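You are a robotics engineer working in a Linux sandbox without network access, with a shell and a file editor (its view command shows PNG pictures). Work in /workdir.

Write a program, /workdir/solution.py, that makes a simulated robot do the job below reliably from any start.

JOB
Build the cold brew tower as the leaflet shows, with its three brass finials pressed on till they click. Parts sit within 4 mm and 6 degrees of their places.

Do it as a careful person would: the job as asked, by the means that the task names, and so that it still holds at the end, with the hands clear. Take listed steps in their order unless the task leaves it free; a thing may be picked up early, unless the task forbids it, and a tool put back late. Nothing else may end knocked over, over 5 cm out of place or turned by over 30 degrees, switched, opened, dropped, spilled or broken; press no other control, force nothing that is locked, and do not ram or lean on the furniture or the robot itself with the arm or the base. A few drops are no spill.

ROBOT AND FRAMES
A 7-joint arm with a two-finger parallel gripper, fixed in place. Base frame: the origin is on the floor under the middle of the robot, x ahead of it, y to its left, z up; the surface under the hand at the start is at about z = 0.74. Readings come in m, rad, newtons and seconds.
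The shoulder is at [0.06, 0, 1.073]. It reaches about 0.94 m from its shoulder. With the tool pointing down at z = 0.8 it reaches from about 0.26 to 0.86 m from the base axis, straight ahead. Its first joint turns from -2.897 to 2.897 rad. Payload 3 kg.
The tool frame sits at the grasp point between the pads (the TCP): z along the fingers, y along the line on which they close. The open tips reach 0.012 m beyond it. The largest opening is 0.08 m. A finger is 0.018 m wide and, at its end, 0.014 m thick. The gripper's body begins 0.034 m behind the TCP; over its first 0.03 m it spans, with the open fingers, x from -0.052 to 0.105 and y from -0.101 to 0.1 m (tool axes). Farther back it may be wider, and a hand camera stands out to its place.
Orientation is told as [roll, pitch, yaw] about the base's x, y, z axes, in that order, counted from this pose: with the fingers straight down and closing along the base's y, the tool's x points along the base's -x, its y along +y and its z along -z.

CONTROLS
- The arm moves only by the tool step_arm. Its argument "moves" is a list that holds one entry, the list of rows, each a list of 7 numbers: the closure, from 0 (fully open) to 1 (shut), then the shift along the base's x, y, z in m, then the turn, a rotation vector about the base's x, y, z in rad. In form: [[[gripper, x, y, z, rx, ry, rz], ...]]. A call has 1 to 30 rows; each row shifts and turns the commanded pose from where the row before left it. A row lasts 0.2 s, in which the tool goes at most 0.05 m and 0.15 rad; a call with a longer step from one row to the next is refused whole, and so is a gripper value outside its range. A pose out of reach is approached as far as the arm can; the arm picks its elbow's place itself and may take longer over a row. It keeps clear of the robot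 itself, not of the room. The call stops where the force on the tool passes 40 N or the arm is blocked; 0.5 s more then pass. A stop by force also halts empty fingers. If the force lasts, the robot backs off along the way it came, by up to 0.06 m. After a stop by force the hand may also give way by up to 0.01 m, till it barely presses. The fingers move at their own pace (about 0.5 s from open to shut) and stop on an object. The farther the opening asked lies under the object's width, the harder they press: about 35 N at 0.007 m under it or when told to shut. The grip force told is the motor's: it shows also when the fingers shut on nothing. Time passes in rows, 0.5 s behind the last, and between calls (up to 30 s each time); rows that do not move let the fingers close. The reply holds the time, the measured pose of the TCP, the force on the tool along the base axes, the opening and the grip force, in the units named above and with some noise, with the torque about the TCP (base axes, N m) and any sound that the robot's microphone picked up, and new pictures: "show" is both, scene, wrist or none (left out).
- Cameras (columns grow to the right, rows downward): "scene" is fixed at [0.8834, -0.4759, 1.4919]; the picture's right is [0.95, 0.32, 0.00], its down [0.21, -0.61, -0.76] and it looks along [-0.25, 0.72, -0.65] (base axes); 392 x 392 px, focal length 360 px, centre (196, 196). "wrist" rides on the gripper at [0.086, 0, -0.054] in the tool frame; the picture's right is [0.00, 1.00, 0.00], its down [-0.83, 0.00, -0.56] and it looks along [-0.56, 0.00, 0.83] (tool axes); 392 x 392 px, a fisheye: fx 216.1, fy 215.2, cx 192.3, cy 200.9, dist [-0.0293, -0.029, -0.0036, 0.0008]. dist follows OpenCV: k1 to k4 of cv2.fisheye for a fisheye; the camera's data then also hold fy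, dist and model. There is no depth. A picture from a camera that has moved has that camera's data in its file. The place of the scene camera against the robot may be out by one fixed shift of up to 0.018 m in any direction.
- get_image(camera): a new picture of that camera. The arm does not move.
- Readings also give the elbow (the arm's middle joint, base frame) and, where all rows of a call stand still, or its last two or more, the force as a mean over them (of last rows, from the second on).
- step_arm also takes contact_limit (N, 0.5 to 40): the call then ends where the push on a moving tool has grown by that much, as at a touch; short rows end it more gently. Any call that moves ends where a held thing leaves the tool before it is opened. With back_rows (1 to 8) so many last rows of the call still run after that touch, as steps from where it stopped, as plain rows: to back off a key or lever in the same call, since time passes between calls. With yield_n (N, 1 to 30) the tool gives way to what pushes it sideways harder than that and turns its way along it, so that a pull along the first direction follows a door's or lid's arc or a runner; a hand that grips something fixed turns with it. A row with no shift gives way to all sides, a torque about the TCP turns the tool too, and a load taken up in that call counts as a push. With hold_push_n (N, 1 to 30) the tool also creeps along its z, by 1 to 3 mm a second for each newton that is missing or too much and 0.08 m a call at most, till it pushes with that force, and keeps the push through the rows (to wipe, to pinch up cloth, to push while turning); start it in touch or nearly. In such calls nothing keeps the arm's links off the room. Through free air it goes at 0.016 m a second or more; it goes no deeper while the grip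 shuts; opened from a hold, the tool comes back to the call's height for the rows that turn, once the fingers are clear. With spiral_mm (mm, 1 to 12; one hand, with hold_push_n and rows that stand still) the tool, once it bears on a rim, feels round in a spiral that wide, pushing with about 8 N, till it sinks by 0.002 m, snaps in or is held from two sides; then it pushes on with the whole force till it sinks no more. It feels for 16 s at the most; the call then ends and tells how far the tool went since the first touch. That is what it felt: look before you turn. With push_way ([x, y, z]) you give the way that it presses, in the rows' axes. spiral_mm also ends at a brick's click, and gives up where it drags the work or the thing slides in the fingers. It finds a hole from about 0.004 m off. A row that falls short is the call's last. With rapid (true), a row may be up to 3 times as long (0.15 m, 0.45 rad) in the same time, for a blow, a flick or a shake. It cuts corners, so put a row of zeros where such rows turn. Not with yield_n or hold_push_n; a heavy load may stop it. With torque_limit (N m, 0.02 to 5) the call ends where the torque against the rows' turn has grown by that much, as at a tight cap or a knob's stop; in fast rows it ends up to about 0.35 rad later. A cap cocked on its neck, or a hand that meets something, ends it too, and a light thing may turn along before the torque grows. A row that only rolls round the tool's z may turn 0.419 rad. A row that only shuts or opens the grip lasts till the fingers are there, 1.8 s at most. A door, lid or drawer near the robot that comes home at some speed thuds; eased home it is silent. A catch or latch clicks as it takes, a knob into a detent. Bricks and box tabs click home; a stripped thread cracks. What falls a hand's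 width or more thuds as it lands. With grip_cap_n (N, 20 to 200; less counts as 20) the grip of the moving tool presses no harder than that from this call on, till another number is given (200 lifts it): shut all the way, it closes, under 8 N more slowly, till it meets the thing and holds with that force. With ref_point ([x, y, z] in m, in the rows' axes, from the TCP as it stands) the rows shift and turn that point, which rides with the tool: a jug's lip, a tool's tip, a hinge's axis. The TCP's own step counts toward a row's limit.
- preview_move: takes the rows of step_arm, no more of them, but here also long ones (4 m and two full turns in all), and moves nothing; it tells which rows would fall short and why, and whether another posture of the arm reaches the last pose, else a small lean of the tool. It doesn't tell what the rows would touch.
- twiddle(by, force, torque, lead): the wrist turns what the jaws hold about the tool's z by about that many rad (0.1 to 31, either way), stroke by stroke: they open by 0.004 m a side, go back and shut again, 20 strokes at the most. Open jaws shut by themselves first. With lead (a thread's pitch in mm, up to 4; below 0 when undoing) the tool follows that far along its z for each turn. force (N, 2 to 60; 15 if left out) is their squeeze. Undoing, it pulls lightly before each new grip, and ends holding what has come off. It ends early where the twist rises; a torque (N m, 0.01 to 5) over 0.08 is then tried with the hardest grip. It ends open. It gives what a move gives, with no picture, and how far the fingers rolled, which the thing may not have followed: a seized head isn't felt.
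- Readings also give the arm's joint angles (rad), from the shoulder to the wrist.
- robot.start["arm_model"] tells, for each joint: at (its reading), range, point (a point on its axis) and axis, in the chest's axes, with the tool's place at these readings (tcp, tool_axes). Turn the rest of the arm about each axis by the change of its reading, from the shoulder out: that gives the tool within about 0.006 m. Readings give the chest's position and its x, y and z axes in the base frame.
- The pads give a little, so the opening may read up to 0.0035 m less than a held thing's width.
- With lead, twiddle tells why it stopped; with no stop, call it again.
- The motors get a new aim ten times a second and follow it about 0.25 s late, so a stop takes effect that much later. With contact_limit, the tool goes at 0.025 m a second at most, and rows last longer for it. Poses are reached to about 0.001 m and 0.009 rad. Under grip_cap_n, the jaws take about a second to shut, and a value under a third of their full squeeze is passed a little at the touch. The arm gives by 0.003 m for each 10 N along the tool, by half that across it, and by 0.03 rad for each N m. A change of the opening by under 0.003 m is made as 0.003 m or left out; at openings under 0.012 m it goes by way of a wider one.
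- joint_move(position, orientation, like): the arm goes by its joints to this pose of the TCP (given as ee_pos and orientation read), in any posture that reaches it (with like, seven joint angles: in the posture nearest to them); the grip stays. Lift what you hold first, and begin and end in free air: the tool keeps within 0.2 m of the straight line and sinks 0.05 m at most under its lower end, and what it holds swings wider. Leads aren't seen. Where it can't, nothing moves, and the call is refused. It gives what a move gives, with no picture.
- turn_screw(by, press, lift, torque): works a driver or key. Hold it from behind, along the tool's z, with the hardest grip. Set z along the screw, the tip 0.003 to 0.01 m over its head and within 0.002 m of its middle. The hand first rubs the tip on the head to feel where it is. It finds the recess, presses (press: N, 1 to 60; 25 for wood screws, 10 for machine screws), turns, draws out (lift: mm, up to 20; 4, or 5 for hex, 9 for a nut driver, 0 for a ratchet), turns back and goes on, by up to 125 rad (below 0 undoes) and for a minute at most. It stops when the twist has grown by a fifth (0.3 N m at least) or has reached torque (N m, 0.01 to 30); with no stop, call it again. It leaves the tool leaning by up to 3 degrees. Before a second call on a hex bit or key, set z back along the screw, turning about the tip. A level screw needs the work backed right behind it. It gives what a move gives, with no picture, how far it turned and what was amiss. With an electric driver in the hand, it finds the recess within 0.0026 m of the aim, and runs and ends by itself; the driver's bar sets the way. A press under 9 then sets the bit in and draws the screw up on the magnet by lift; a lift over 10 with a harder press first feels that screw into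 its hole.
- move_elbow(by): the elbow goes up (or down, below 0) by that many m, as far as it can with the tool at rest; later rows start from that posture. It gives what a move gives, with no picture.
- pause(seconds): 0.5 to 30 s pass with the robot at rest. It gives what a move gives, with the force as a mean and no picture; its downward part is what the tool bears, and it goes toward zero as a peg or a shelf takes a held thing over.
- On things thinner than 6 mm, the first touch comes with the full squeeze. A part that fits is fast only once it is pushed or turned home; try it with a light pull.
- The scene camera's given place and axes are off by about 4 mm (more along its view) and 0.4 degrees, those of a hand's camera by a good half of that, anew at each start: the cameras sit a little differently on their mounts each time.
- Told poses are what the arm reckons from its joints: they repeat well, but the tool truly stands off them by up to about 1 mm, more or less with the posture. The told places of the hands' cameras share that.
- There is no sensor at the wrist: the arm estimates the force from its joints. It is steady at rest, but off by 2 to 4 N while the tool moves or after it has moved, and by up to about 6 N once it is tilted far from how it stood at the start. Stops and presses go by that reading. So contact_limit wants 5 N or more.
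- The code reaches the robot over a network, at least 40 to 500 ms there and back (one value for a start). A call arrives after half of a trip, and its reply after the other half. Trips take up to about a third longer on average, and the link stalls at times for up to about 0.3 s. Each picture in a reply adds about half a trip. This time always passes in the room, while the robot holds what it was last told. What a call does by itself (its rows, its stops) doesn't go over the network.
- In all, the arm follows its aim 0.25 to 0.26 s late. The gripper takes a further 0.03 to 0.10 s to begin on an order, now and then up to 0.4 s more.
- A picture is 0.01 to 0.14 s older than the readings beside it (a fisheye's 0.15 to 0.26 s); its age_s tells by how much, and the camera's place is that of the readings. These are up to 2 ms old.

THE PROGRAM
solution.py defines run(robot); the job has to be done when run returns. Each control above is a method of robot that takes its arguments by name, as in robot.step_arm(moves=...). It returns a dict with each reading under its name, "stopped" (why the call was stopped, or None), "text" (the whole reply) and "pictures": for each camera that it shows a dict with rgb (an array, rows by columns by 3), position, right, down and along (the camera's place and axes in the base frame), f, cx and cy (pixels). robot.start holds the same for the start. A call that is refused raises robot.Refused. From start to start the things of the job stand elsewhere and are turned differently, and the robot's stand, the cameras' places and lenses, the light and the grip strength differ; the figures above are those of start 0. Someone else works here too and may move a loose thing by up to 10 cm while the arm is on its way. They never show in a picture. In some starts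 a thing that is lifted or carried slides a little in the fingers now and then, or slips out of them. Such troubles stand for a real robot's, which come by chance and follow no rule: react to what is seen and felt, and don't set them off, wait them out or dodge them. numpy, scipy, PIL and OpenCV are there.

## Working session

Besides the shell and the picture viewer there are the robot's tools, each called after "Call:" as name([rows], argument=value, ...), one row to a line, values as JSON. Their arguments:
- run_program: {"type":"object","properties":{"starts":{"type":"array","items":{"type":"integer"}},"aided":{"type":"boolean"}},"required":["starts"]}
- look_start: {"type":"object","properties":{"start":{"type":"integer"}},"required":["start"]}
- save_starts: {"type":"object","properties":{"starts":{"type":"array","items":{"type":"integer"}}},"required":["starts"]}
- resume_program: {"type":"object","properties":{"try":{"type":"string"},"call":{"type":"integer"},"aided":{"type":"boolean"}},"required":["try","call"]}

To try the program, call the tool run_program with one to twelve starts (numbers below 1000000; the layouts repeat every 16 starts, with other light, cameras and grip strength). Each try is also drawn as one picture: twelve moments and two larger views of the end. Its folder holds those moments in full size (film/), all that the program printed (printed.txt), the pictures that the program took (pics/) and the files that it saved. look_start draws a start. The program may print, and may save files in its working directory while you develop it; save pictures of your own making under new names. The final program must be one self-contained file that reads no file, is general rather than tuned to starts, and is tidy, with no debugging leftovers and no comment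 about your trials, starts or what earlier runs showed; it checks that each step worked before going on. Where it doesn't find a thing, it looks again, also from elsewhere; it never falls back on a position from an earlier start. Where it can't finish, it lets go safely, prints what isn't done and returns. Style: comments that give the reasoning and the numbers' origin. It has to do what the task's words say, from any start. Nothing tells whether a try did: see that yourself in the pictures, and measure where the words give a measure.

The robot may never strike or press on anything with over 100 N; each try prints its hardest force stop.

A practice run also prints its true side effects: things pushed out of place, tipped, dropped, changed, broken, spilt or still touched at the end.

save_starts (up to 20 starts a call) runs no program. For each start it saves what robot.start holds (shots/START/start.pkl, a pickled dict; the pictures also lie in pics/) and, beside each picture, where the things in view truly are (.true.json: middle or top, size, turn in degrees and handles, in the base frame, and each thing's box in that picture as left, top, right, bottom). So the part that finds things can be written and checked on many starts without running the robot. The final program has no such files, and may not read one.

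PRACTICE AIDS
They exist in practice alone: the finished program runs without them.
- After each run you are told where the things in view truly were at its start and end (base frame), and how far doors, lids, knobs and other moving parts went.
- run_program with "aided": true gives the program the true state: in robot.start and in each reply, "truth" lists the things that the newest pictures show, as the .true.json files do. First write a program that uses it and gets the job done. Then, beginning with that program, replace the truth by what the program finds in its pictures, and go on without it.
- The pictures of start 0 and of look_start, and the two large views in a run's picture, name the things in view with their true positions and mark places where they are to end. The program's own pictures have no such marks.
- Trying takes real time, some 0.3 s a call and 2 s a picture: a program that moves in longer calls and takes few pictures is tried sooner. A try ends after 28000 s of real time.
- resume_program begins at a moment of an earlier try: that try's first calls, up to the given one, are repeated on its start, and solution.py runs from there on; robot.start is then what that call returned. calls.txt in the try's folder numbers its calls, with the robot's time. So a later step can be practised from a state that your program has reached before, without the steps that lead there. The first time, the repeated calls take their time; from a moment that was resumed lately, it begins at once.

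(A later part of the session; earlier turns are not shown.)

```bash
cd /workdir && cat src/d_room.py src/e_arm.py
```

```text
# --------------------------------------------------------------------------
# Where the hand may go: reach, clearance, grips and routes.
# --------------------------------------------------------------------------

WRIST_REACH = 0.708         # shoulder to wrist; the links add up to 0.719
TWISTS = (-1.85, 3.4)       # tool yaw less azimuth that the last joint allows, 0.2 to spare
AMPLE = 0.012               # clearance beyond which a grip gets no better
TIGHT = 0.003               # least clearance that is accepted


def cross(a, b):
    return np.array([a[1] * b[2] - a[2] * b[1], a[2] * b[0] - a[0] * b[2], a[0] * b[1] - a[1] * b[0]])


def angle_about(axis, start, end):
    return np.arctan2(cross(start, end) @ axis, start @ end)


@dataclass
class Pose:
    """A pose of the tool.  At twist 0 the camera is on the robot's side of the
    fingers; a positive pitch raises the camera and tips the fingers toward it.
    The tool never rolls, so the pads stay flat on upright sides."""
    tcp: np.ndarray
    yaw: float
    pitch: float = 0.0

    @property
    def axes(self):
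        return turn(self.yaw, self.pitch) @ FINGERS_DOWN

    @property
    def twist(self):
        """Counted within the last joint's travel, so it is unambiguous."""
        middle = np.mean(TWISTS)
        return middle + wrap(self.yaw - polar(self.tcp)[1] - middle)

    @property
    def camera(self):
        return self.tcp + self.axes @ [0.086, 0, -0.054]

    def sees(self, point):
        """Whether the point is well inside the wrist picture, which ends at 0.92 rad."""
        sight = (point - self.camera) @ self.axes
        return sight @ [-0.56, 0, 0.83] > np.cos(0.72) * np.linalg.norm(sight)

    def moved(self, shift):
        return replace(self, tcp=self.tcp + shift)

    def at_height(self, z):
        return self.moved((z - self.tcp[2]) * UP)

    @cached_property
    def links(self):
        """Wrist and elbow, the wrist's cross axis and the forearm's axis, with the
        elbow at its highest.  From the arm's model: the wrist lies 0.207 behind
        the TCP and 0.088 aside, the links are 0.327 and 0.393 long, and the
        forearm's axis passes 0.21 rad over the elbow."""
        fingers, azimuth, dip = self.axes[:, 2], polar(self.tcp)[1], 0.5
        for _ in range(4):
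            ahead, level = turn(azimuth, dip).T[:2]
            left = cross(ahead, fingers)
            if ahead @ fingers > 0.85 and left @ level < 0:    # the wrist bends back rather than rolling over
                left = -left
            left += 0.01 * (level - fingers * (level @ fingers))
            left /= np.linalg.norm(left)
            wrist = self.tcp - 0.207 * fingers - 0.088 * cross(fingers, left)
            (r, azimuth), rise = polar(wrist), wrist[2] - SHOULDER[2]
            length = min(np.hypot(r, rise), 0.719)
            dip = 0.21 - np.arctan2(rise, r) + np.arccos(min((length ** 2 + 0.393 ** 2 - 0.327 ** 2) / (2 * length * 0.393), 1))
        return wrist, wrist - 0.393 * turn(azimuth, dip - 0.21)[:, 0], left, turn(azimuth, dip)[:, 0]

    @property
    def wrist_angles(self):
        """The angles of the last three joints."""
        wrist, _, left, ahead = self.links
        across, fingers, level = self.axes[:, 1], self.axes[:, 2], heading(polar(wrist)[1] + np.pi / 2)
        return (angle_about(ahead, level, left), angle_about(left, ahead, fingers),
                wrap(angle_about(fingers, left, across) + self.twist) - self.twist)

    def overreach(self):
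        return np.linalg.norm(self.links[0] - SHOULDER) - WRIST_REACH

    def possible(self):
        if self.overreach() > 0 or polar(self.links[0])[0] < 0.17:    # nearer, the hand meets the robot's column
            return False
        # A wrist that is nearly straight cannot tilt sideways; it bends back by 0.57 at most.
        roll, bend, spin = self.wrist_angles
        return (abs(roll) < (1.8 if bend > 0.45 else 0.4) and bend > -0.35
                and TWISTS[0] <= min(self.twist, -spin) and max(self.twist, -spin) <= TWISTS[1])

    def within_reach(self):
        pose = self
        while pose.overreach() > 0 and polar(pose.tcp)[0] > 0.3:
            pose = pose.moved(-heading(polar(pose.tcp)[1]) * (pose.overreach() + 0.001))
        return pose


def facing(tcp, twist, pitch=0.0):
    return Pose(np.array(tcp, float), polar(tcp)[1] + twist, pitch)


def box_points(x, y, z, step=0.007):
    """Points on the faces of a box, as balls of no size."""
    axes = [np.linspace(*limits, int(np.ceil(abs(limits[1] - limits[0]) / step)) + 1) for limits in (x, y, z)]
    grid = np.stack(np.meshgrid(*axes, [0.0], indexing="ij"), -1)[:, :, :, 0]
    skin = np.ones(grid.shape[:3], bool)
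    skin[1:-1, 1:-1, 1:-1] = False
    return grid[skin]


# The hand in tool axes as balls (x, y, z, r), from the data sheet and from
# scene pictures: body, its thicker top, a box at the back, the camera with its
# stalk, then the arm's last link and the handle on it.
HAND = np.vstack([box_points((-0.021, 0.021), (-0.101, 0.101), (-0.035, -0.065), 0.009),
                  box_points((-0.028, 0.028), (-0.101, 0.101), (-0.08, -0.115), 0.014),
                  box_points((-0.053, -0.028), (-0.016, 0.016), (-0.048, -0.09), 0.009),
                  box_points((0.07, 0.112), (-0.016, 0.016), (-0.048, -0.09), 0.009),
                  [[0.045, 0, -0.1, 0.018], [0.07, 0, -0.095, 0.018], [0, 0, -0.15, 0.048],
                   [0, -0.06, -0.14, 0.036], [0, 0, -0.21, 0.06]]])
FINGER = np.vstack([box_points((-0.010, 0.010), (0, 0.015), (0.0127, -0.008), 0.005),
                    box_points((-0.011, 0.011), (0.002, 0.022), (-0.014, -0.019), 0.006),
                    box_points((-0.011, 0.011), (0.002, 0.027), (-0.025, -0.035), 0.006)])


def hand_balls(opening, held=None):
    """The hand with its fingers, and with the part that it holds (in tool axes)."""
    finger = FINGER + [0, opening / 2, 0, 0]
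    balls = [HAND, finger, finger * [1, -1, 1, 1]]
    for x, y, r, bottom, top in held.shape.solid if held else ():
        bottom -= max(held.shape.overlap - 0.02, 0)    # it may have slid by more than a route leaves free
        # Rings up the side, and more under the bottom, where a pin could strike.
        rings = [(r, z) for z in np.linspace(bottom, top, 2 + int((top - bottom) / 0.015))]
        for radius, z in rings + [(radius, bottom) for radius in np.arange(r - 0.009, 0, -0.009)]:
            points = held.point(heading(np.linspace(0, 2 * np.pi, 6 + int(radius / 0.002), False)) * radius + [x, y, z])
            balls.append(np.c_[points, np.zeros(len(points))])
    return np.vstack(balls)


# The forearm as balls (to the left of the wrist, back from it, r), from scene
# pictures.  It holds the wrist by a wide plate on its left.
FOREARM = np.array([[0, 0, 0.056], [0.04, 0, 0.06], [0.08, 0, 0.06], [0.095, 0.05, 0.042], [0.09, 0.09, 0.036],
                    [0.08, 0.135, 0.036], [0.05, 0.18, 0.046], [0, 0.22, 0.062], [0, 0.28, 0.062], [0, 0.34, 0.07]])
SWAY = 0.012      # how far the forearm strays from the model with the elbow set right,
DRIFT = 0.032     # and after a long way, on which the elbow drifts aside


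def forearm_balls(pose, slack):
    wrist, _, left, ahead = pose.links
    return np.c_[wrist + FOREARM[:, :1] * left - FOREARM[:, 1:2] * ahead, FOREARM[:, 2] + slack]


class Room:
    """The fixed surroundings: the leaflet, and the wall behind the table."""

    def __init__(self, table_map, leaflet):
        self.cells, self.inland, self.leaflet = table_map.cells, table_map.inland(), leaflet
        self.caution = 0.0    # more room is left after each unforeseen contact

    def from_edge(self, points):
        cell = (points[..., :2] - self.cells[0, 0, :2]) / CELL
        return sample(self.inland, np.clip(cell, 0, len(self.inland) - 1))

    def from_leaflet(self, points):
        if self.leaflet is None:
            return np.ones(points.shape[:-1])
        inward, aside, up = np.moveaxis((points - self.leaflet.at) @ self.leaflet.axes, -1, 0)
        # A sheet that rises at 60 degrees to 0.26; its ends are known less well.
        return np.max([0.5 * up - 0.866 * inward - 0.003, np.abs(aside) - LEAFLET_HALF - 0.015, up - 0.27], 0)

    def clearance(self, pose, balls, cylinders, slack=SWAY):
        """Least distance from hand and forearm to the cylinders and the room."""
        balls = np.vstack([np.c_[balls[:, :3] @ pose.axes.T + pose.tcp, balls[:, 3]], forearm_balls(pose, slack + self.caution)])
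        points, radii = balls[:, :3], balls[:, 3]
        bulk = np.r_[:len(HAND), -len(FOREARM):0]    # only fingers and part are meant to come near the table
        least = min((self.from_leaflet(points) - radii).min(), (points[bulk, 2] - radii[bulk]).min() - TABLE)
        far = np.hypot(*(points - SHOULDER)[:, :2].T) > 0.9    # only there can the table end at a wall
        if far.any():
            least = min(least, (self.from_edge(points[far]) - radii[far]).min())
        low = points[:, 2] - radii < cylinders[:, 4].max(initial=0) + 0.05
        if low.any():
            points, radii = points[low].astype(np.float32), radii[low]
            corner = np.abs(cylinders[:, :2] - pose.tcp[:2]).max(1) - cylinders[:, 2]
            x, y, r, bottom, top = cylinders[(corner < 0.22) | (cylinders[:, 4] > TABLE + 0.1)].T[:, :, None].astype(np.float32)
            out = np.hypot(points[:, 0] - x, points[:, 1] - y) - r
            over = np.maximum(points[:, 2] - top, bottom - points[:, 2])
            gaps = np.hypot(np.maximum(out, 0), np.maximum(over, 0)) + np.minimum(np.maximum(out, over), 0)
            least = (gaps - radii).min(initial=least)
        return least

    def shaft(self, pose, rise, balls, cylinders):
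        """Least clearance on the way straight up from a pose."""
        if not pose.possible() or not pose.moved(rise * UP).possible():
            return -1.0
        least = 1.0
        for lift in np.linspace(0, rise, 2 + int(rise / 0.02)):
            least = min(least, self.clearance(pose.moved(lift * UP), balls, cylinders))
            if least < 0:
                break
        return least

    def route(self, start, goal, balls, cylinders):
        """Legs of poses from start to goal: up, across and down, as low as is
        safe, and bowed toward the robot if the tower is in the way."""
        ends = [(pose, min(self.clearance(pose, balls, cylinders), 0.02)) for pose in (start, goal)]

        def spare(pose, slack):
            # 25 mm are wanted in passing; near the ends, what the ends allow.
            wanted = min([0.025 + self.caution]
                         + [gap - 0.002 + 0.3 * (apart(pose.tcp, end.tcp) + 0.1 * abs(wrap(pose.yaw - end.yaw)))
                            for end, gap in ends])
            return self.clearance(pose, balls, cylinders, slack) - wanted

        lowest, best = max(start.tcp[2], goal.tcp[2]), (-np.inf, None)
        far = apart(start.tcp, goal.tcp) > 0.11
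        slacks = SWAY, DRIFT if far or abs(start.twist - goal.twist) > 0.3 else SWAY, SWAY
        if far:
            lowest = max(lowest, passing_height(start, balls), passing_height(goal, balls))
        options = [(height, bow) for height in np.arange(lowest, max(lowest, 1.25) + 0.01, 0.025) for bow in (0, 0.12, 0.3)]
        for height, bow in sorted(options, key=lambda option: option[0] + 0.6 * option[1]):
            high = start.at_height(height), goal.at_height(height)
            legs = [sweep(start, high[0]), sweep(*high, bow), sweep(high[1], goal)]
            worst = np.inf
            for pose, slack in ((pose, slack) for leg, slack in zip(legs, slacks) for pose in leg):
                worst = min(worst, spare(pose, slack))
                if worst < best[0]:
                    break
            if worst >= 0:
                return legs
            best = max(best, (worst, legs), key=lambda b: b[0])
        if best[0] < -0.012:
            raise Trouble("no clear way for the hand")
        return best[1]


def passing_height(pose, balls):
    """Loose parts may be moved unseen, so long ways lead over the tallest (0.08)."""
    return TABLE + 0.09 - (balls[:, :3] @ pose.axes[2]).min()


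def sweep(start, goal, bow=0.0):
    """Poses round the shoulder from start to goal, 2.5 cm or 0.1 rad apart."""
    first, last = (np.array([*polar(pose.tcp), pose.tcp[2], pose.twist, pose.pitch]) for pose in (start, goal))
    change = np.abs(last - first)
    length = np.linalg.norm(change[:3] * [1, max(first[0], last[0]), 1]) + 2 * bow
    count = int(np.ceil(max(length / 0.025, (change[1] + change[3] + change[4]) / 0.1) - 1e-6))
    poses = []
    for share in np.arange(1, count + 1) / max(count, 1):
        r, azimuth, z, twist, pitch = first + share * (last - first)
        r = max(r - bow * np.sin(np.pi * share), min(r, 0.36))
        poses.append(Pose(heading(azimuth) * r + [*SHOULDER[:2], z], azimuth + twist, pitch).within_reach())
    return poses


@dataclass
class Grip:
    """How the tool stands to a part while that is upright.  arm is, for a shelf,
    the angle of the gripped arm from the tool's yaw.  Round parts are taken at
    their middle, or with the TCP a little behind it; a lying one maybe lower
    down than usual."""
    kind: str
    pitch: float
    arm: float = 0.0
    behind: float = 0.0
    lower: float = 0.0

    @property
    def opening(self):
        return SHAPES[self.kind].width + 0.010    # 5 mm a side to come down with

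    @property
    def hold(self):
        """Height of the pads' middle over the part's foot: as low as the fingertips
        may go, with the part's top still 3 mm from the palm."""
        shape = SHAPES[self.kind]
        r = max(r for _, _, r, _, top in shape.solid if top > shape.height - 0.002)
        by_palm = shape.height - (0.035 - r * abs(np.sin(self.pitch))) / np.cos(self.pitch)
        return max(shape.tips + tips_under_pads(self.pitch) - self.lower, by_palm)

    def pose(self, part, yaw):
        lean = lean_toward(part, yaw)
        pads = part.point([0, 0, self.hold]) + self.behind * heading(yaw)
        if part.lying:    # the fingertips stay 1 mm over what it lies on
            pads[2] = max(pads[2], part.lowest + 0.001 + tips_under_pads(self.pitch + lean))
        if self.kind == "shelf":
            pads += 0.053 * heading(yaw + self.arm)    # between the ring and the arm's hole
        # The middle of the pads lies 0.003 beyond the TCP.
        return Pose(pads + 0.003 * turn(yaw, self.pitch + lean)[:, 2], yaw, self.pitch + lean)

    def poses(self, part):
        if part.lying:
            yaws = part.yaw + np.array([0, np.pi])
        elif self.kind == "shelf":
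            yaws = part.yaw + THIRDS - self.arm
        else:
            yaws = polar(part.at)[1] + np.arange(-10, 20) * np.pi / 18
        return [self.pose(part, yaw) for yaw in yaws]


def tips_under_pads(pitch):
    """The fingertips end 0.0097 beyond the middle of the pads and are 0.018 wide."""
    return 0.0097 * np.cos(pitch) + 0.009 * abs(np.sin(pitch))


def lean_toward(part, yaw):
    """The pitch that a tool with this yaw needs to follow a lying part's lean."""
    return np.arctan2(part.axes[:, 2] @ heading(yaw), part.axes[2, 2]) if part.lying else 0.0


def in_tool(part, tcp, axes):
    return replace(part, at=(part.at - tcp) @ axes, axes=axes.T @ part.axes)


def in_room(held, tcp, axes):
    return replace(held, at=tcp + axes @ held.at, axes=axes @ held.axes)


# --------------------------------------------------------------------------
# The arm.
# --------------------------------------------------------------------------

FULL_OPENING = 0.08
TOUCH = 6.0    # N; the force reading wanders by up to 4 N while the arm moves


class Arm:
    """Turns poses into rows.  Rows count from the commanded pose, so that is
    kept here; after a stop it is wherever the tool has come to rest."""

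    def __init__(self, robot):
        self.robot = robot
        self.closure = float(np.clip(1 - robot.start["opening"] / FULL_OPENING, 0, 1))
        self.clicks = self.crashes = 0
        self.adopt(robot.start)

    def adopt(self, reply):
        self.reply = reply
        self.aim_tcp, self.aim_axes = self.tcp, self.axes

    @property
    def tcp(self):
        return np.array(self.reply["ee_pos"], float)

    @property
    def axes(self):
        return tool_axes(self.reply)

    @property
    def opening(self):
        return self.reply["opening"]

    @property
    def pose(self):
        """The commanded pose."""
        across, fingers = self.aim_axes[:, 1], self.aim_axes[:, 2]
        yaw = np.arctan2(-across[0], across[1])
        return Pose(self.aim_tcp, yaw, np.arctan2(-fingers @ heading(yaw), -fingers[2]))

    def rows_to(self, pose, step):
        shift = pose.tcp - self.aim_tcp
        rotation = Rotation.from_matrix(pose.axes @ self.aim_axes.T).as_rotvec()
        count = int(np.ceil(max(np.linalg.norm(shift) / step, np.linalg.norm(rotation) / 0.12, 1)))
        self.aim_tcp, self.aim_axes = pose.tcp, pose.axes
        return [[self.closure, *shift / count, *rotation / count]] * count

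    def move(self, poses=(), step=0.03, rest=0, show=None, **guard):
        """Go through the poses, then stand for rest rows.  Returns why the move
        was stopped, or None."""
        rows = [row for pose in poses for row in self.rows_to(pose, step)] + [[self.closure] + [0] * 6] * rest
        while rows:
            batch, rows = np.array(rows[:30], float).tolist(), rows[30:]
            extra = {"show": show} if show and not rows else {}
            try:
                self.reply = self.robot.step_arm(moves=[batch], **extra, **guard)
            except self.robot.Refused as refusal:
                self.adopt(self.reply)
                return f"refused: {refusal}"
            DEV.call(self, batch, guard)  #dev
            self.clicks += any(sound in str(self.reply.get("heard")) for sound in ("click", "snap"))
            self.crashes += "crash" in str(self.reply.get("heard"))
            why = self.reply["stopped"] or next((key for key in self.reply if key.startswith("out of reach")), None)
            if why:
                self.adopt(self.reply)
                return why
        # Free poses are reached to 1 mm and 0.009 rad; more means that a push has shifted the count.
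        if np.linalg.norm(self.tcp - self.aim_tcp) > 0.0013 or np.linalg.norm(self.axes - self.aim_axes) > 0.018:
            self.adopt(self.reply)
        return None

    def jaws(self, opening, **options):
        self.closure = float(np.clip(1 - opening / FULL_OPENING, 0, 1))
        return self.move(rest=3, **options)

    def straighten(self):
        """The elbow drifts aside as the hand goes round, which costs reach and
        swings the forearm.  Bring it back to its highest; the tool keeps its pose."""
        pose, angles = self.pose, np.array(self.reply["joint angles"])
        wrist, elbow = pose.links[:2]
        if np.linalg.norm(self.reply["elbow"] - elbow) < 0.025 or not pose.possible():
            return
        angles[[0, 2, 4, 5, 6]] = polar(wrist)[1], 0.0, *pose.wrist_angles
        before = np.linalg.norm(self.reply["elbow"] - elbow)  #dev
        try:
            self.adopt(self.robot.joint_move(position=pose.tcp.tolist(), orientation=[0.0, float(pose.pitch), float(pose.yaw)],
                                             like=angles.tolist()))
        except self.robot.Refused:
            self.adopt(self.robot.move_elbow(by=0.15))
            DEV.note("  !! joint_move refused")  #dev
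        DEV.note("elbow", before, np.linalg.norm(self.reply["elbow"] - elbow), np.array(self.reply["joint angles"]) - angles, (self.tcp - pose.tcp) * 1e3, self.reply["stopped"])  #dev
```

```bash
cd /workdir && cat src/f_plan.py
```

```text
# --------------------------------------------------------------------------
# The leaflet, and which part to take how.
# --------------------------------------------------------------------------

@dataclass
class Step:
    """One part to be set down.  Its gates are the heights of its foot over the
    seat at which it has to be lined up before it goes lower."""
    name: str
    kind: str
    hosts: tuple           # names of the parts that it sits on
    spot: tuple            # where its foot goes, in a host's frame
    gates: tuple
    caged: bool = False    # the hand has to reach down between the walnut posts
    guide: str = None      # a part to aim by where the host itself shows badly
    threads: str = None    # a rod that goes through its hole at the first gate
    place: Part = None     # the seat, if that is not on the tower

    def seat(self, tower):
        if self.place:
            return self.place
        points = np.array([tower[name].point(self.spot) for name in self.hosts])
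        middle, yaw = points.mean(0), tower["base"].yaw
        if len(points) == 3:
            yaw += np.mean(wrap(np.arctan2(*(points - middle)[:, 1::-1].T) - yaw, THIRDS[1]))
        return Part(self.kind, middle, turn(yaw), built=True)


def setting_down(place):
    """The step that sets a part on the table, or back into the rack."""
    return Step(f"{place.kind}, set aside", place.kind, (), (), (0.02 * place.racked,), place=place)


def leaflet_steps():
    """The leaflet's pictures 2 to 13.  Heights follow from the parts' sizes; the
    first gate of a caged part is where the hand's body passes the pins."""
    walnut, beech = (tuple(f"{wood} post {n}" for n in (1, 2, 3)) for wood in ("walnut", "beech"))
    return [*(Step(name, "walnut post", ("base",), (*way[:2] * PITCH, 0.010), (0.016,))
              for name, way in zip(walnut, heading(THIRDS))),
            Step("coaster", "coaster", ("base",), (0, 0, 0.022), (0.097, 0.004), caged=True),
            Step("carafe", "carafe", ("coaster",), (0, 0, 0.012), (0.057, 0.004), caged=True),
            Step("white lid", "white lid", ("carafe",), (0, 0, 0.066), (0.018, 0.006), caged=True),
            Step("lower shelf", "shelf", walnut, (0, 0, 0.136), (0.026,)),
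            Step("grounds glass", "grounds glass", ("lower shelf",), (0, 0, -0.008), (0.020,)),
            Step("filter", "filter", ("grounds glass",), (0, 0, 0.005), (0.051, 0.017)),
            Step("red lid", "red lid", ("grounds glass",), (0, 0, 0.050), (0.035, 0.006), threads="filter"),
            *(Step(name, "beech post", (under,), (0, 0, 0.148), (0.014,), guide="lower shelf")
              for name, under in zip(beech, walnut)),
            Step("upper shelf", "shelf", beech, (0, 0, 0.100), (0.022,)),
            *(Step(f"finial {n}", "finial", (under,), (0, 0, 0.112), (0.010,), guide="upper shelf")
              for n, under in enumerate(beech, 1)),
            Step("water glass", "water glass", ("upper shelf",), (0, 0, -0.008), (0.020,)),
            Step("needle", "needle", ("water glass",), (0, 0, 0.005), (0.070, 0.015)),
            Step("blue lid", "blue lid", ("water glass",), (0, 0, 0.069), (0.041, 0.006), threads="needle")]


PITCHES = np.radians([0, 10, -10, 18, -18, 26, -26, 34, -34, 42, -42])
ERECTING = np.radians([-45, 45, -60, 60, -75, 75, -85, 85])    # grips that also reach a lying part
STEEP = np.radians(22)    # with more tilt than this the camera sees the seat badly
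HOVER = 0.012             # a part is looked at this far over each gate
# These have a broad, flat foot and room for a tilted hand beside them.  If one
# falls over, it is stood on the table and taken anew, which is more exact.
STANDING_UP = ("beech post", "filter", "carafe", "grounds glass", "water glass")


def loose(kind, parts):
    return [part for part in parts if part.kind == kind and not part.built]


def without(parts, *some):
    return [part for part in parts if part not in some]


def is_at(part, seat, within):
    """Whether a loose part stands at its seat on the tower."""
    return seat.built and np.linalg.norm(part.at - seat.at) < within and not part.lying


def lift_for(part):
    """From the grip up to where the fingertips are over the part, and a part from
    the rack is out of its hole even if it has slid."""
    return part.shape.width + 0.02 if part.lying else part.shape.overlap + 0.012 + 0.022 * part.racked


def grips_for(part, step):
    if part.lying and part.kind in STANDING_UP and not step.place:
        return []
    if part.lying:
        return [Grip(part.kind, pitch, lower=lower) for lower in np.arange(0, part.shape.tips, 0.04)
                for pitch in (*PITCHES[5:], *ERECTING)]
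    if step.caged:
        return [Grip(part.kind, 0.0, behind=0.003)]
    return [Grip(part.kind, pitch, arm) for pitch in PITCHES for arm in ((0, np.pi) if part.kind == "shelf" else (0,))]


class Planner:
    def __init__(self, room, steps):
        self.room, self.steps = room, steps

    def best_pose(self, grip, part, cylinders, rise, near=0.0):
        """The tool's pose on the part with the most room, and its merit."""
        balls, best = hand_balls(grip.opening), (-np.inf, None)
        # On the tower and beside a lying part, the fingertips are meant to come
        # close over what the part rests on, so the room is judged from higher up.
        spare = 0.008 * part.built + 0.003 * part.lying
        for pose in sorted(grip.poses(part), key=lambda pose: abs(pose.twist - near)):
            cost = 0.0004 * abs(pose.twist - near)
            if AMPLE - cost <= best[0]:
                break
            room = self.room.shaft(pose.moved(spare * UP), rise, balls, cylinders)
            if room >= TIGHT and min(room, AMPLE) - cost > best[0]:
                best = min(room, AMPLE) - cost, pose
        return best

    def seat_pose(self, grip, step, seat, cylinders, near=0.0):
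        if step.caged:
            # The hand fits only with its camera in a gap and its back to a post,
            # turned by 0.03 in favour of its thicker end.
            poses = [grip.pose(seat, yaw) for yaw in seat.yaw + THIRDS + 0.03]
            return AMPLE, min((pose for pose in poses if pose.possible()), key=lambda pose: abs(pose.twist - 0.3))
        return self.best_pose(grip, seat, cylinders, step.gates[0] + HOVER, near)

    def plan(self, candidates, parts, step, seat, margin=0.0):
        """The best part, grip and pose to take one of the candidates with, such
        that the same grip also serves at the seat.  None if there is none."""
        best = (-np.inf, None)
        for part in candidates:
            cylinders = cylinders_of(without(parts, part)) + [0, 0, margin, 0, margin]
            for grip in grips_for(part, step):
                # Upright grips hold best, a shelf is best held under the camera, and a
                # post that is out of the rack goes first, before it is knocked about.
                cost = 0.008 * abs(grip.pitch) + 0.001 * grip.arm + 0.05 * grip.lower + 0.03 * part.racked
                if AMPLE - cost <= best[0]:
                    continue
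                if is_at(part, seat, 0.01):
                    merit, pose = self.seat_pose(grip, step, replace(seat, at=part.at), cylinders)
                else:
                    merit, pose = self.best_pose(grip, part, cylinders, lift_for(part))
                if merit - cost > best[0]:
                    merit = min(merit, self.seat_pose(grip, step, seat, cylinders)[0])
                if merit - cost > best[0]:
                    best = merit - cost, (part, grip, pose)
        return best[1]

    def foreseen(self, tower):
        """The tower as it will stand in the end."""
        tower = dict(tower)
        for step in self.steps:
            if step.name not in tower:
                tower[step.name] = step.seat(tower)
        return tower

    def free_spots(self, part, cylinders, size):
        """The roomiest spots within easy reach, near ones first, 4 cm apart."""
        cells = self.room.cells[::10, ::10].reshape(-1, 3)
        gaps = (np.hypot(*(cells[:, None, :2] - cylinders[:, :2]).T) - cylinders[:, 2:3]).min(0)
        room = np.min([gaps, self.room.from_edge(cells) - 0.02, self.room.from_leaflet(cells)], 0) - size
        reach = np.hypot(*(cells - SHOULDER)[:, :2].T)
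        merit = np.minimum(room, 0.07) - 0.03 * np.hypot(*(cells - part.at)[:, :2].T)
        usable, spots = np.flatnonzero((room > 0.015) & (reach > 0.38) & (reach < 0.74)), []
        for cell in cells[usable[np.argsort(-merit[usable])]]:
            if len(spots) < 25 and all(apart(cell, spot) > 0.039 for spot in spots):
                spots.append(cell)
        return spots

    def parking(self, part, parts, tower):
        """The step that moves the part to a spot where it is easy to take when the
        tower stands; a lying part that cannot be stood up is laid down there.
        None if it cannot be moved."""
        now = cylinders_of(without(parts, part))
        later = np.vstack([now, cylinders_of(self.foreseen(tower).values())])
        grips = [grip for grip in grips_for(part, setting_down(part)) if self.best_pose(grip, part, now, lift_for(part))[1]]
        leans = [0.0] * (not part.lying or part.kind in STANDING_UP) + [part.shape.lies] * int(part.lying)
        for lean in leans if grips else ():
            size = part.shape.height / 2 if lean else np.abs(np.array(part.shape.solid)[:, :3]).sum(1).max()
            turns = np.arange(4) * (np.pi / 2 if lean else np.pi / 6) if lean or part.kind == "shelf" else (0.0,)
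            for cell in self.free_spots(part, later, size):
                for spot in (resting(part.kind, cell, polar(cell)[1] + np.pi + angle, lean) for angle in turns):
                    easy = Grip(part.kind, ERECTING[0] if lean else 0.0)
                    if (self.best_pose(easy, spot, later, 0.06)[0] > 0.008
                            and any(self.best_pose(grip, spot, now, 0.04)[0] > 0.005 for grip in grips)):
                        return setting_down(spot)
        return None

    def clearing(self, parts, tower, parked):
        """A loose part that should be moved now, with the step for that: one that
        could not be taken at its turn, because it has fallen over, is too far for
        an upright grip, behind the tower or hemmed in; or else its neighbour."""
        seats, then = self.foreseen(tower), list(parts)
        for step in (step for step in self.steps if step.name not in tower):
            candidates, seat = loose(step.kind, then), seats[step.name]
            movable = [part for part in then if not (part.built or part.racked or part.kind == "rack" or part in parked)]
            plan = self.plan(candidates, then, step, seat, margin=0.002)
            if plan:
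                awkward = abs(plan[1].pitch) > STEEP and not plan[0].lying
                suspects = [plan[0]] if awkward and plan[0] in movable else []
            else:
                near = sorted(without(movable, *candidates), key=lambda part: apart(part.middle, candidates[0].middle))
                suspects = [part for part in candidates if part in movable] + near[:5]
            for part in suspects:
                if part in candidates or self.frees(part, candidates, then, step, seat):
                    if parking := self.parking(part, parts, tower):
                        return part, parking
            then = without(then, plan[0] if plan else candidates[0]) + [seat]
        return None

    def frees(self, neighbour, candidates, parts, step, seat):
        """Whether one of the candidates can be taken once the neighbour is gone."""
        if candidates[0].lying:
            step, seat = setting_down(candidates[0]), candidates[0]
        return self.plan(candidates, without(parts, neighbour), step, seat) is not None
```

```bash
cd /workdir && cat src/g_bench.py
```

```text
# --------------------------------------------------------------------------
# Moving about the table and keeping track of what stands on it.
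# --------------------------------------------------------------------------

FOUND = 0.55    # map score from which the base is believed
SURE = 0.42     # share of its outline that a part must show to count as found anew


class Bench:
    def __init__(self, robot):
        self.arm = Arm(robot)
        self.start = robot.start
        self.mount = np.zeros(7)
        self.room = None
        self.parts = []       # all that stands on the table or in the tower
        self.tower = {}       # name -> part, for what is built
        self.held = None      # the part in the hand, in tool axes
        self.haunts = []      # where it comes from and where it is to go
        self.missing = []     # parts that are yet to be found again, each with guesses
        self.way_out = None   # height to rise to before the hand may go sideways
        self.parked = []      # loose parts that have been moved to a better spot
        self.changed = True   # loose parts have moved since the last planning

    def besides(self, *parts):
        """All that could hide the given parts."""
        return without(self.parts, *parts) + ([self.held_part()] if self.held else [])

    def balls(self):
        return hand_balls(max(self.arm.opening, FULL_OPENING * (1 - self.arm.closure)), self.held)

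    def held_part(self):
        return in_room(self.held, self.arm.tcp, self.arm.axes)

    def attempt(self, poses, **options):
        """A move that may be stopped; returns why.  Losing the part is trouble."""
        why = self.arm.move(poses, **options)
        if why and "left the tool" in why:
            # The jaws tell for sure: a sliding post may yet be caught by its pin.
            # With no part held, this is a late word of a loss that they have shown.
            why = self.arm.move(rest=3) or why if self.held else self.arm.move(poses, **options)
        if self.held and self.arm.opening < 0.004:    # the thinnest stem is 0.008
            part, self.held = self.held_part(), None
            under = [top for x, y, r, _, top in cylinders_of(self.parts) if apart(part.at, (x, y)) < r and top < part.at[2] + 0.005]
            self.missing.append((resting(part.kind, part.middle, part.yaw, floor=max(under, default=TABLE)), self.haunts))
            self.arm.jaws(part.shape.width + 0.01)
            raise Trouble(f"the {part.kind} slipped out of the fingers")
        return why

    def go(self, poses, **options):
        why = self.attempt(poses, **options)
        if why:
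            raise Trouble(why)

    def rise(self, pose):
        """Straight up to the pose's height.  After a push, the first try only
        takes the load off, as the commanded pose lies deep."""
        for _ in range(3):
            if self.arm.tcp[2] < pose.tcp[2] - 0.002:
                self.go([replace(pose, tcp=self.arm.pose.at_height(pose.tcp[2]).tcp)], step=0.006)

    def follow(self, path, **options):
        """Go along a path through free air, and 5 cm back if something is there."""
        start = self.arm.pose
        why = self.attempt(path, **options)
        if why:
            path = [start] + path
            reached = np.argmin([np.linalg.norm(pose.tcp - self.arm.tcp) + 0.1 * abs(wrap(pose.yaw - self.arm.pose.yaw))
                                 for pose in path])
            self.attempt(path[max(reached - 2, 0):max(reached, 1)][::-1], step=0.01)
            if "force" in why or "blocked" in why:
                self.room.caution += 0.01
            self.arm.straighten()
            raise Trouble(why)

    def travel(self, goal, **options):
        """Go to a free pose round whatever is in the way."""
        if self.way_out:
            self.rise(self.arm.pose.at_height(self.way_out))
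            self.way_out = None
        up, across, down = self.room.route(self.arm.pose, goal, self.balls(), cylinders_of(self.parts))
        # A repeated pose makes a still row, which keeps the arm from cutting the corner.
        path = up + up[-1:] + across + across[-1:]
        if len(across) > 4:
            self.follow(path)
            self.arm.straighten()
            path = []
        self.follow(path + down + [goal], **options)

    def view(self):
        return View(self.arm.reply, "wrist", self.mount)

    def look(self, pose=None):
        """A wrist picture; it is up to 0.26 s old, so the arm rests first."""
        if pose is None:
            self.go([], rest=1, show="wrist")
        else:
            self.travel(pose, rest=2, show="wrist")
        return self.view()

    def outlook(self, pose, target, lowest, overhead=False):
        """A free pose like the given one, but higher, that has the target in view;
        None if there is none.  Overhead puts the camera as nearly over it as may
        be: from there, an error in height does not turn into one in position."""
        balls, cylinders = self.balls(), cylinders_of(self.parts)
        options = [(share, lift) for share in (1, 0.7, 0.4, 0)[0 if overhead else 3:] for lift in np.arange(0, 0.3, 0.015)]
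        for share, lift in sorted(options, key=lambda option: option[1] - 0.12 * option[0]):
            found = pose.at_height(lowest + lift).moved(share * (target - pose.camera) * [1, 1, 0]).within_reach()
            if found.possible() and found.sees(target) and self.room.clearance(found, balls, cylinders) > 0.01:
                return found
        return None

    # ---- the survey ----

    def scan(self, stops):
        """Pictures from 0.25 over the table, which is above all loose parts."""
        views = []
        for r, azimuth, twist in stops:
            pose = facing(heading(azimuth) * r + [*SHOULDER[:2], TABLE + 0.25], twist)
            self.go(sweep(self.arm.pose, pose), rest=2, show="wrist")
            views.append(self.view())
        self.arm.straighten()
        return views

    def survey(self):
        """Find the base, calibrate the camera on it and map everything else."""
        views = [View(self.start, camera, self.mount) for camera in ("scene", "wrist")]
        base, score = TableMap(views, SHOULDER, 0.9).find("base", [])
        if score < FOUND:
            views = self.scan((0.55, azimuth, 0) for azimuth in np.arange(1.8, -1.9, -0.6))
            base, score = TableMap(views, SHOULDER, 0.9).find("base", [])
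        if score < FOUND:
            raise Trouble("the base is nowhere to be seen")
        fan = polar(base.at)[1] + np.linspace(0.75, -0.75, 5)
        views = self.scan([(0.42, azimuth, 0) for azimuth in fan] + [(0.66, azimuth, 0) for azimuth in fan[::-1]]
                          + [(0.70, azimuth, np.pi) for azimuth in fan])

        base, _ = TableMap(views, base.at, 0.2).find("base", [])
        middle = base.point([[0, 0, 0.026]])
        near = [view for view in views if apart(view.eye, base.at) < 0.27 and view.shows(view.project(middle))[0]]
        self.mount, base, support = calibrate(near, self.base_in(near, base, []), [], self.mount, 1.0)
        DEV.note("calibrated", self.mount * 1e3, base.at, base.yaw, support)  #dev
        if support < SEEN:
            raise Trouble("the base's outline does not fit the pictures")
        for view in views:
            view.remount(self.mount)
        self.tower["base"] = base = replace(base, built=True)
        self.map_table(views, base)

    @staticmethod
    def base_in(views, base, others):
        """The base's exact place, from a rough one, and the turn at which three
        spots on the pitch circle are darker than the wood round them."""
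        nearest = nearest_views(views, base)[0]
        found, _ = measure([nearest], base, others, (0.01, 0.01, 0.01, 0, 0, 0),
                           [(0, span(0.012, 0.002)), (1, span(0.012, 0.002)), (2, span(0.008, 0.004))])
        red = np.log(nearest.rgb[..., 0] + 6)
        spots = cv2.GaussianBlur(red, (0, 0), 1.5) - cv2.GaussianBlur(red, (0, 0), 5)
        yaws = span(np.pi / 3, 0.01)
        holes = found.point(heading(yaws[:, None] + THIRDS) * PITCH + 0.026 * UP)
        return resting("base", found.at, found.yaw + yaws[sample(spots, nearest.project(holes)).sum(1).argmin()])

    def refine_mount(self):
        """Views of the base from four sides and two heights pin the camera's
        mount down at working distance."""
        base = self.tower["base"]
        for _ in range(3):
            views = []
            for twist, height in ((np.pi, 0.2), (np.pi, 0.09), (np.pi / 2, 0.09), (0, 0.09), (-np.pi / 2, 0.09), (0, 0.2)):
                pose = facing(base.at, twist)
                if pose := self.outlook(pose.moved(0.05 * heading(pose.yaw)), base.middle, TABLE + height):
                    views.append(self.look(pose))
                    if not self.is_there(base, views[-1], 0.004):
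                        break
            else:
                self.mount, found, support = calibrate(views, base, self.besides(base), self.mount, 0.5)
                DEV.note("calibrated", self.mount * 1e3, found.at, found.yaw, support)  #dev
                base.at, base.axes = found.at, found.axes
                return
        raise Trouble("the base did not stay where it was seen")

    def map_table(self, views, base):
        table = TableMap(views, base.at, 0.6)
        leaflet, score = table.find("leaflet", [])
        self.room = Room(table, leaflet if score > 0.4 else None)
        rack, _ = table.find("rack", [base])
        self.parts = [base, rack, *self.rack_contents(rack, views)]
        for kind in LOOSE_KINDS:
            part, score = table.find(kind, self.parts)
            DEV.note("found", kind, part.at, round(score, 2))  #dev
            if score < 0.8:    # its colour leaves a doubt, so its outline decides
                part, score = max((fit_standing(nearest_views(views, place)[:3], place, self.parts, 0.008)
                                   for place, _ in table.places(kind, self.parts, 3)), key=lambda fit: fit[1])
                DEV.note("  !! outline", kind, part.at, round(score, 2))  #dev
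            if score < SEEN:
                self.missing.append((part, []))
            else:
                self.parts.append(resting(kind, part.at, part.yaw))

    def rack_contents(self, rack, views):
        """The rack's outline fits either way round; its posts tell which."""
        views = nearest_views(views, rack)[:4]
        found, _ = measure(views, rack, [], (0.005, 0.005, 0, 0, 0, 0.05),
                           [(0, span(0.008, 0.002)), (1, span(0.008, 0.002)), (5, span(0.08, 0.02))])
        rack.at, rack.axes = found.at, found.axes
        best = (-1, [])
        for flip in (1, -1):
            posts = [Part(kind, rack.point(np.multiply(spot, (flip, flip, 1))), np.eye(3), racked=True)
                     for kind, spot in RACK_PLACES]
            support = np.mean([measure(views, post, [rack], (0.001, 0.001, 0, 0, 0, 0))[1] for post in posts])
            DEV.note("rack", flip, support)  #dev
            best = max(best, (support, posts), key=lambda b: b[0])
        return best[1]

    # ---- keeping track ----

    @staticmethod
    def locate(part, view, others):
        """The part as a close view shows it, and the share of its outline that was found."""
        turns = part.kind in PERIODS or part.lying
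        search = [(0, span(0.007, 0.001)), (1, span(0.007, 0.001))] + [(5, span(0.06, 0.03))] * int(turns)
        found, support = measure([view], part, others, (0.004, 0.004, 0.0006, 0, 0, 0.05 * turns), search, pivot=part.middle)
        DEV.fit("locate", view, part, found, support, others)  #dev
        return replace(found, at=np.r_[found.at[:2], part.at[2]]), support

    def is_there(self, part, view, within, adopt=False):
        """Whether the part is within so much of its believed place.  If not, or if
        told to, it takes the place where it is seen; if it is gone, it is sought."""
        before = part.middle
        found, support = self.locate(part, view, self.besides(part))
        if support < SEEN:
            self.find_again(part)
        elif adopt or apart(before, found.middle) > within:
            part.at, part.axes = found.at, found.axes
        return np.linalg.norm(before - part.middle) < within

    def neighbours_there(self, part, view):
        """Make sure that the loose parts round this one are still where they were,
        as the hand is about to pass close by them."""
        return all(self.is_there(other, view, 0.006) for other in without(self.parts, part)
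                   if other.kind in LOOSE_KINDS and not other.built and apart(other.at, part.at) < 0.2
                   and in_sight(view, other, self.besides(other)) > 0.45)

    def search_stops(self, middle):
        """The middle, then rings round it: someone moves a thing by up to 0.1, and
        a fallen post may roll on to the table's end."""
        stops = np.array([middle + r * heading(angle) for r, count in ((0, 1), (0.1, 3), (0.27, 6), (0.5, 10))
                          for angle in np.arange(count) * 2 * np.pi / count]) * [1, 1, 0] + TABLE * UP
        reach = np.hypot(*(stops - SHOULDER)[:, :2].T)
        return stops[(self.room.from_edge(stops) > -0.05) & (reach > 0.28) & (reach < 1.0)]

    def search(self, part, others, guesses):
        """Look down on one stop after another, from over the tallest loose part,
        until something fits the part's outline and still does from close by."""
        views, doubted = [], []
        for stop in self.search_stops(part.middle):
            if not (pose := self.outlook(facing(stop, 0.0), stop, TABLE + max(part.shape.height + 0.06, 0.21))):
                continue
            views.append(self.look(pose))
            found, support = recognise(views[-3:], part, others, stop, 0.22, guesses)
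            DEV.note("again", part.kind, found.middle, "lean %.2f sup %.2f" % (found.lean, support))  #dev
            if support < SEEN or any(apart(found.middle, place) < 0.01 for place in doubted):
                continue
            # A rod's height shows best from another side, across its length.
            pose = facing(found.middle, wrap(found.yaw + np.pi / 2 - polar(found.middle)[1], np.pi) * found.lying)
            lowest = max(found.lowest + part.shape.height + 0.03, TABLE + 0.1)
            if not (pose := self.outlook(pose, found.middle, lowest, overhead=part.shape.height < 0.1)):
                continue
            views.append(self.look(pose))
            doubted.append(found.middle)
            found, support = recognise(views[-2:], part, others, found.middle, 0.1, [found])
            DEV.note("again close", part.kind, found.middle, "lean %.2f yaw %.2f sup %.2f" % (found.lean, found.yaw, support))  #dev
            if support >= SURE and self.locate(found, views[-1], others)[1] >= SEEN:
                return self.base_in(views, found, others) if part.kind == "base" else found
        raise Trouble(f"the {part.kind} is nowhere to be seen")

    def find_again(self, part, guesses=()):
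        """Find a part that has fallen or has been moved.  The tower moves as a whole,
        and so does the rack with what stands in it."""
        group = list(self.tower.values()) if part.built else [part]
        if part.racked:
            group = loose("rack", self.parts) + [other for other in self.parts if other.racked]
        before = as_one(group) if part.built or part.racked else replace(part)
        found = self.search(before, without(self.parts, *group), [before, *guesses])
        if part.built or part.racked:
            carry_along(group, before, found)
        else:
            part.at, part.axes, part.racked = found.at, found.axes, found.racked
        if part not in self.parts:
            self.parts.append(part)
        if np.linalg.norm(before.middle - found.middle) > 0.01 or found.lying:
            self.changed, self.parked = True, without(self.parked, part)


def nearest_views(views, part):
    return sorted(views, key=lambda view: apart(view.eye, part.at))


def carry_along(group, before, after):
    """Move the parts of a group over the table as one of them has moved."""
    rotation, origin, goal = turn(after.yaw - before.yaw), before.at, np.r_[after.at[:2], before.at[2]]
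    for member in group:
        member.at, member.axes = goal + rotation @ (member.at - origin), rotation @ member.axes
```

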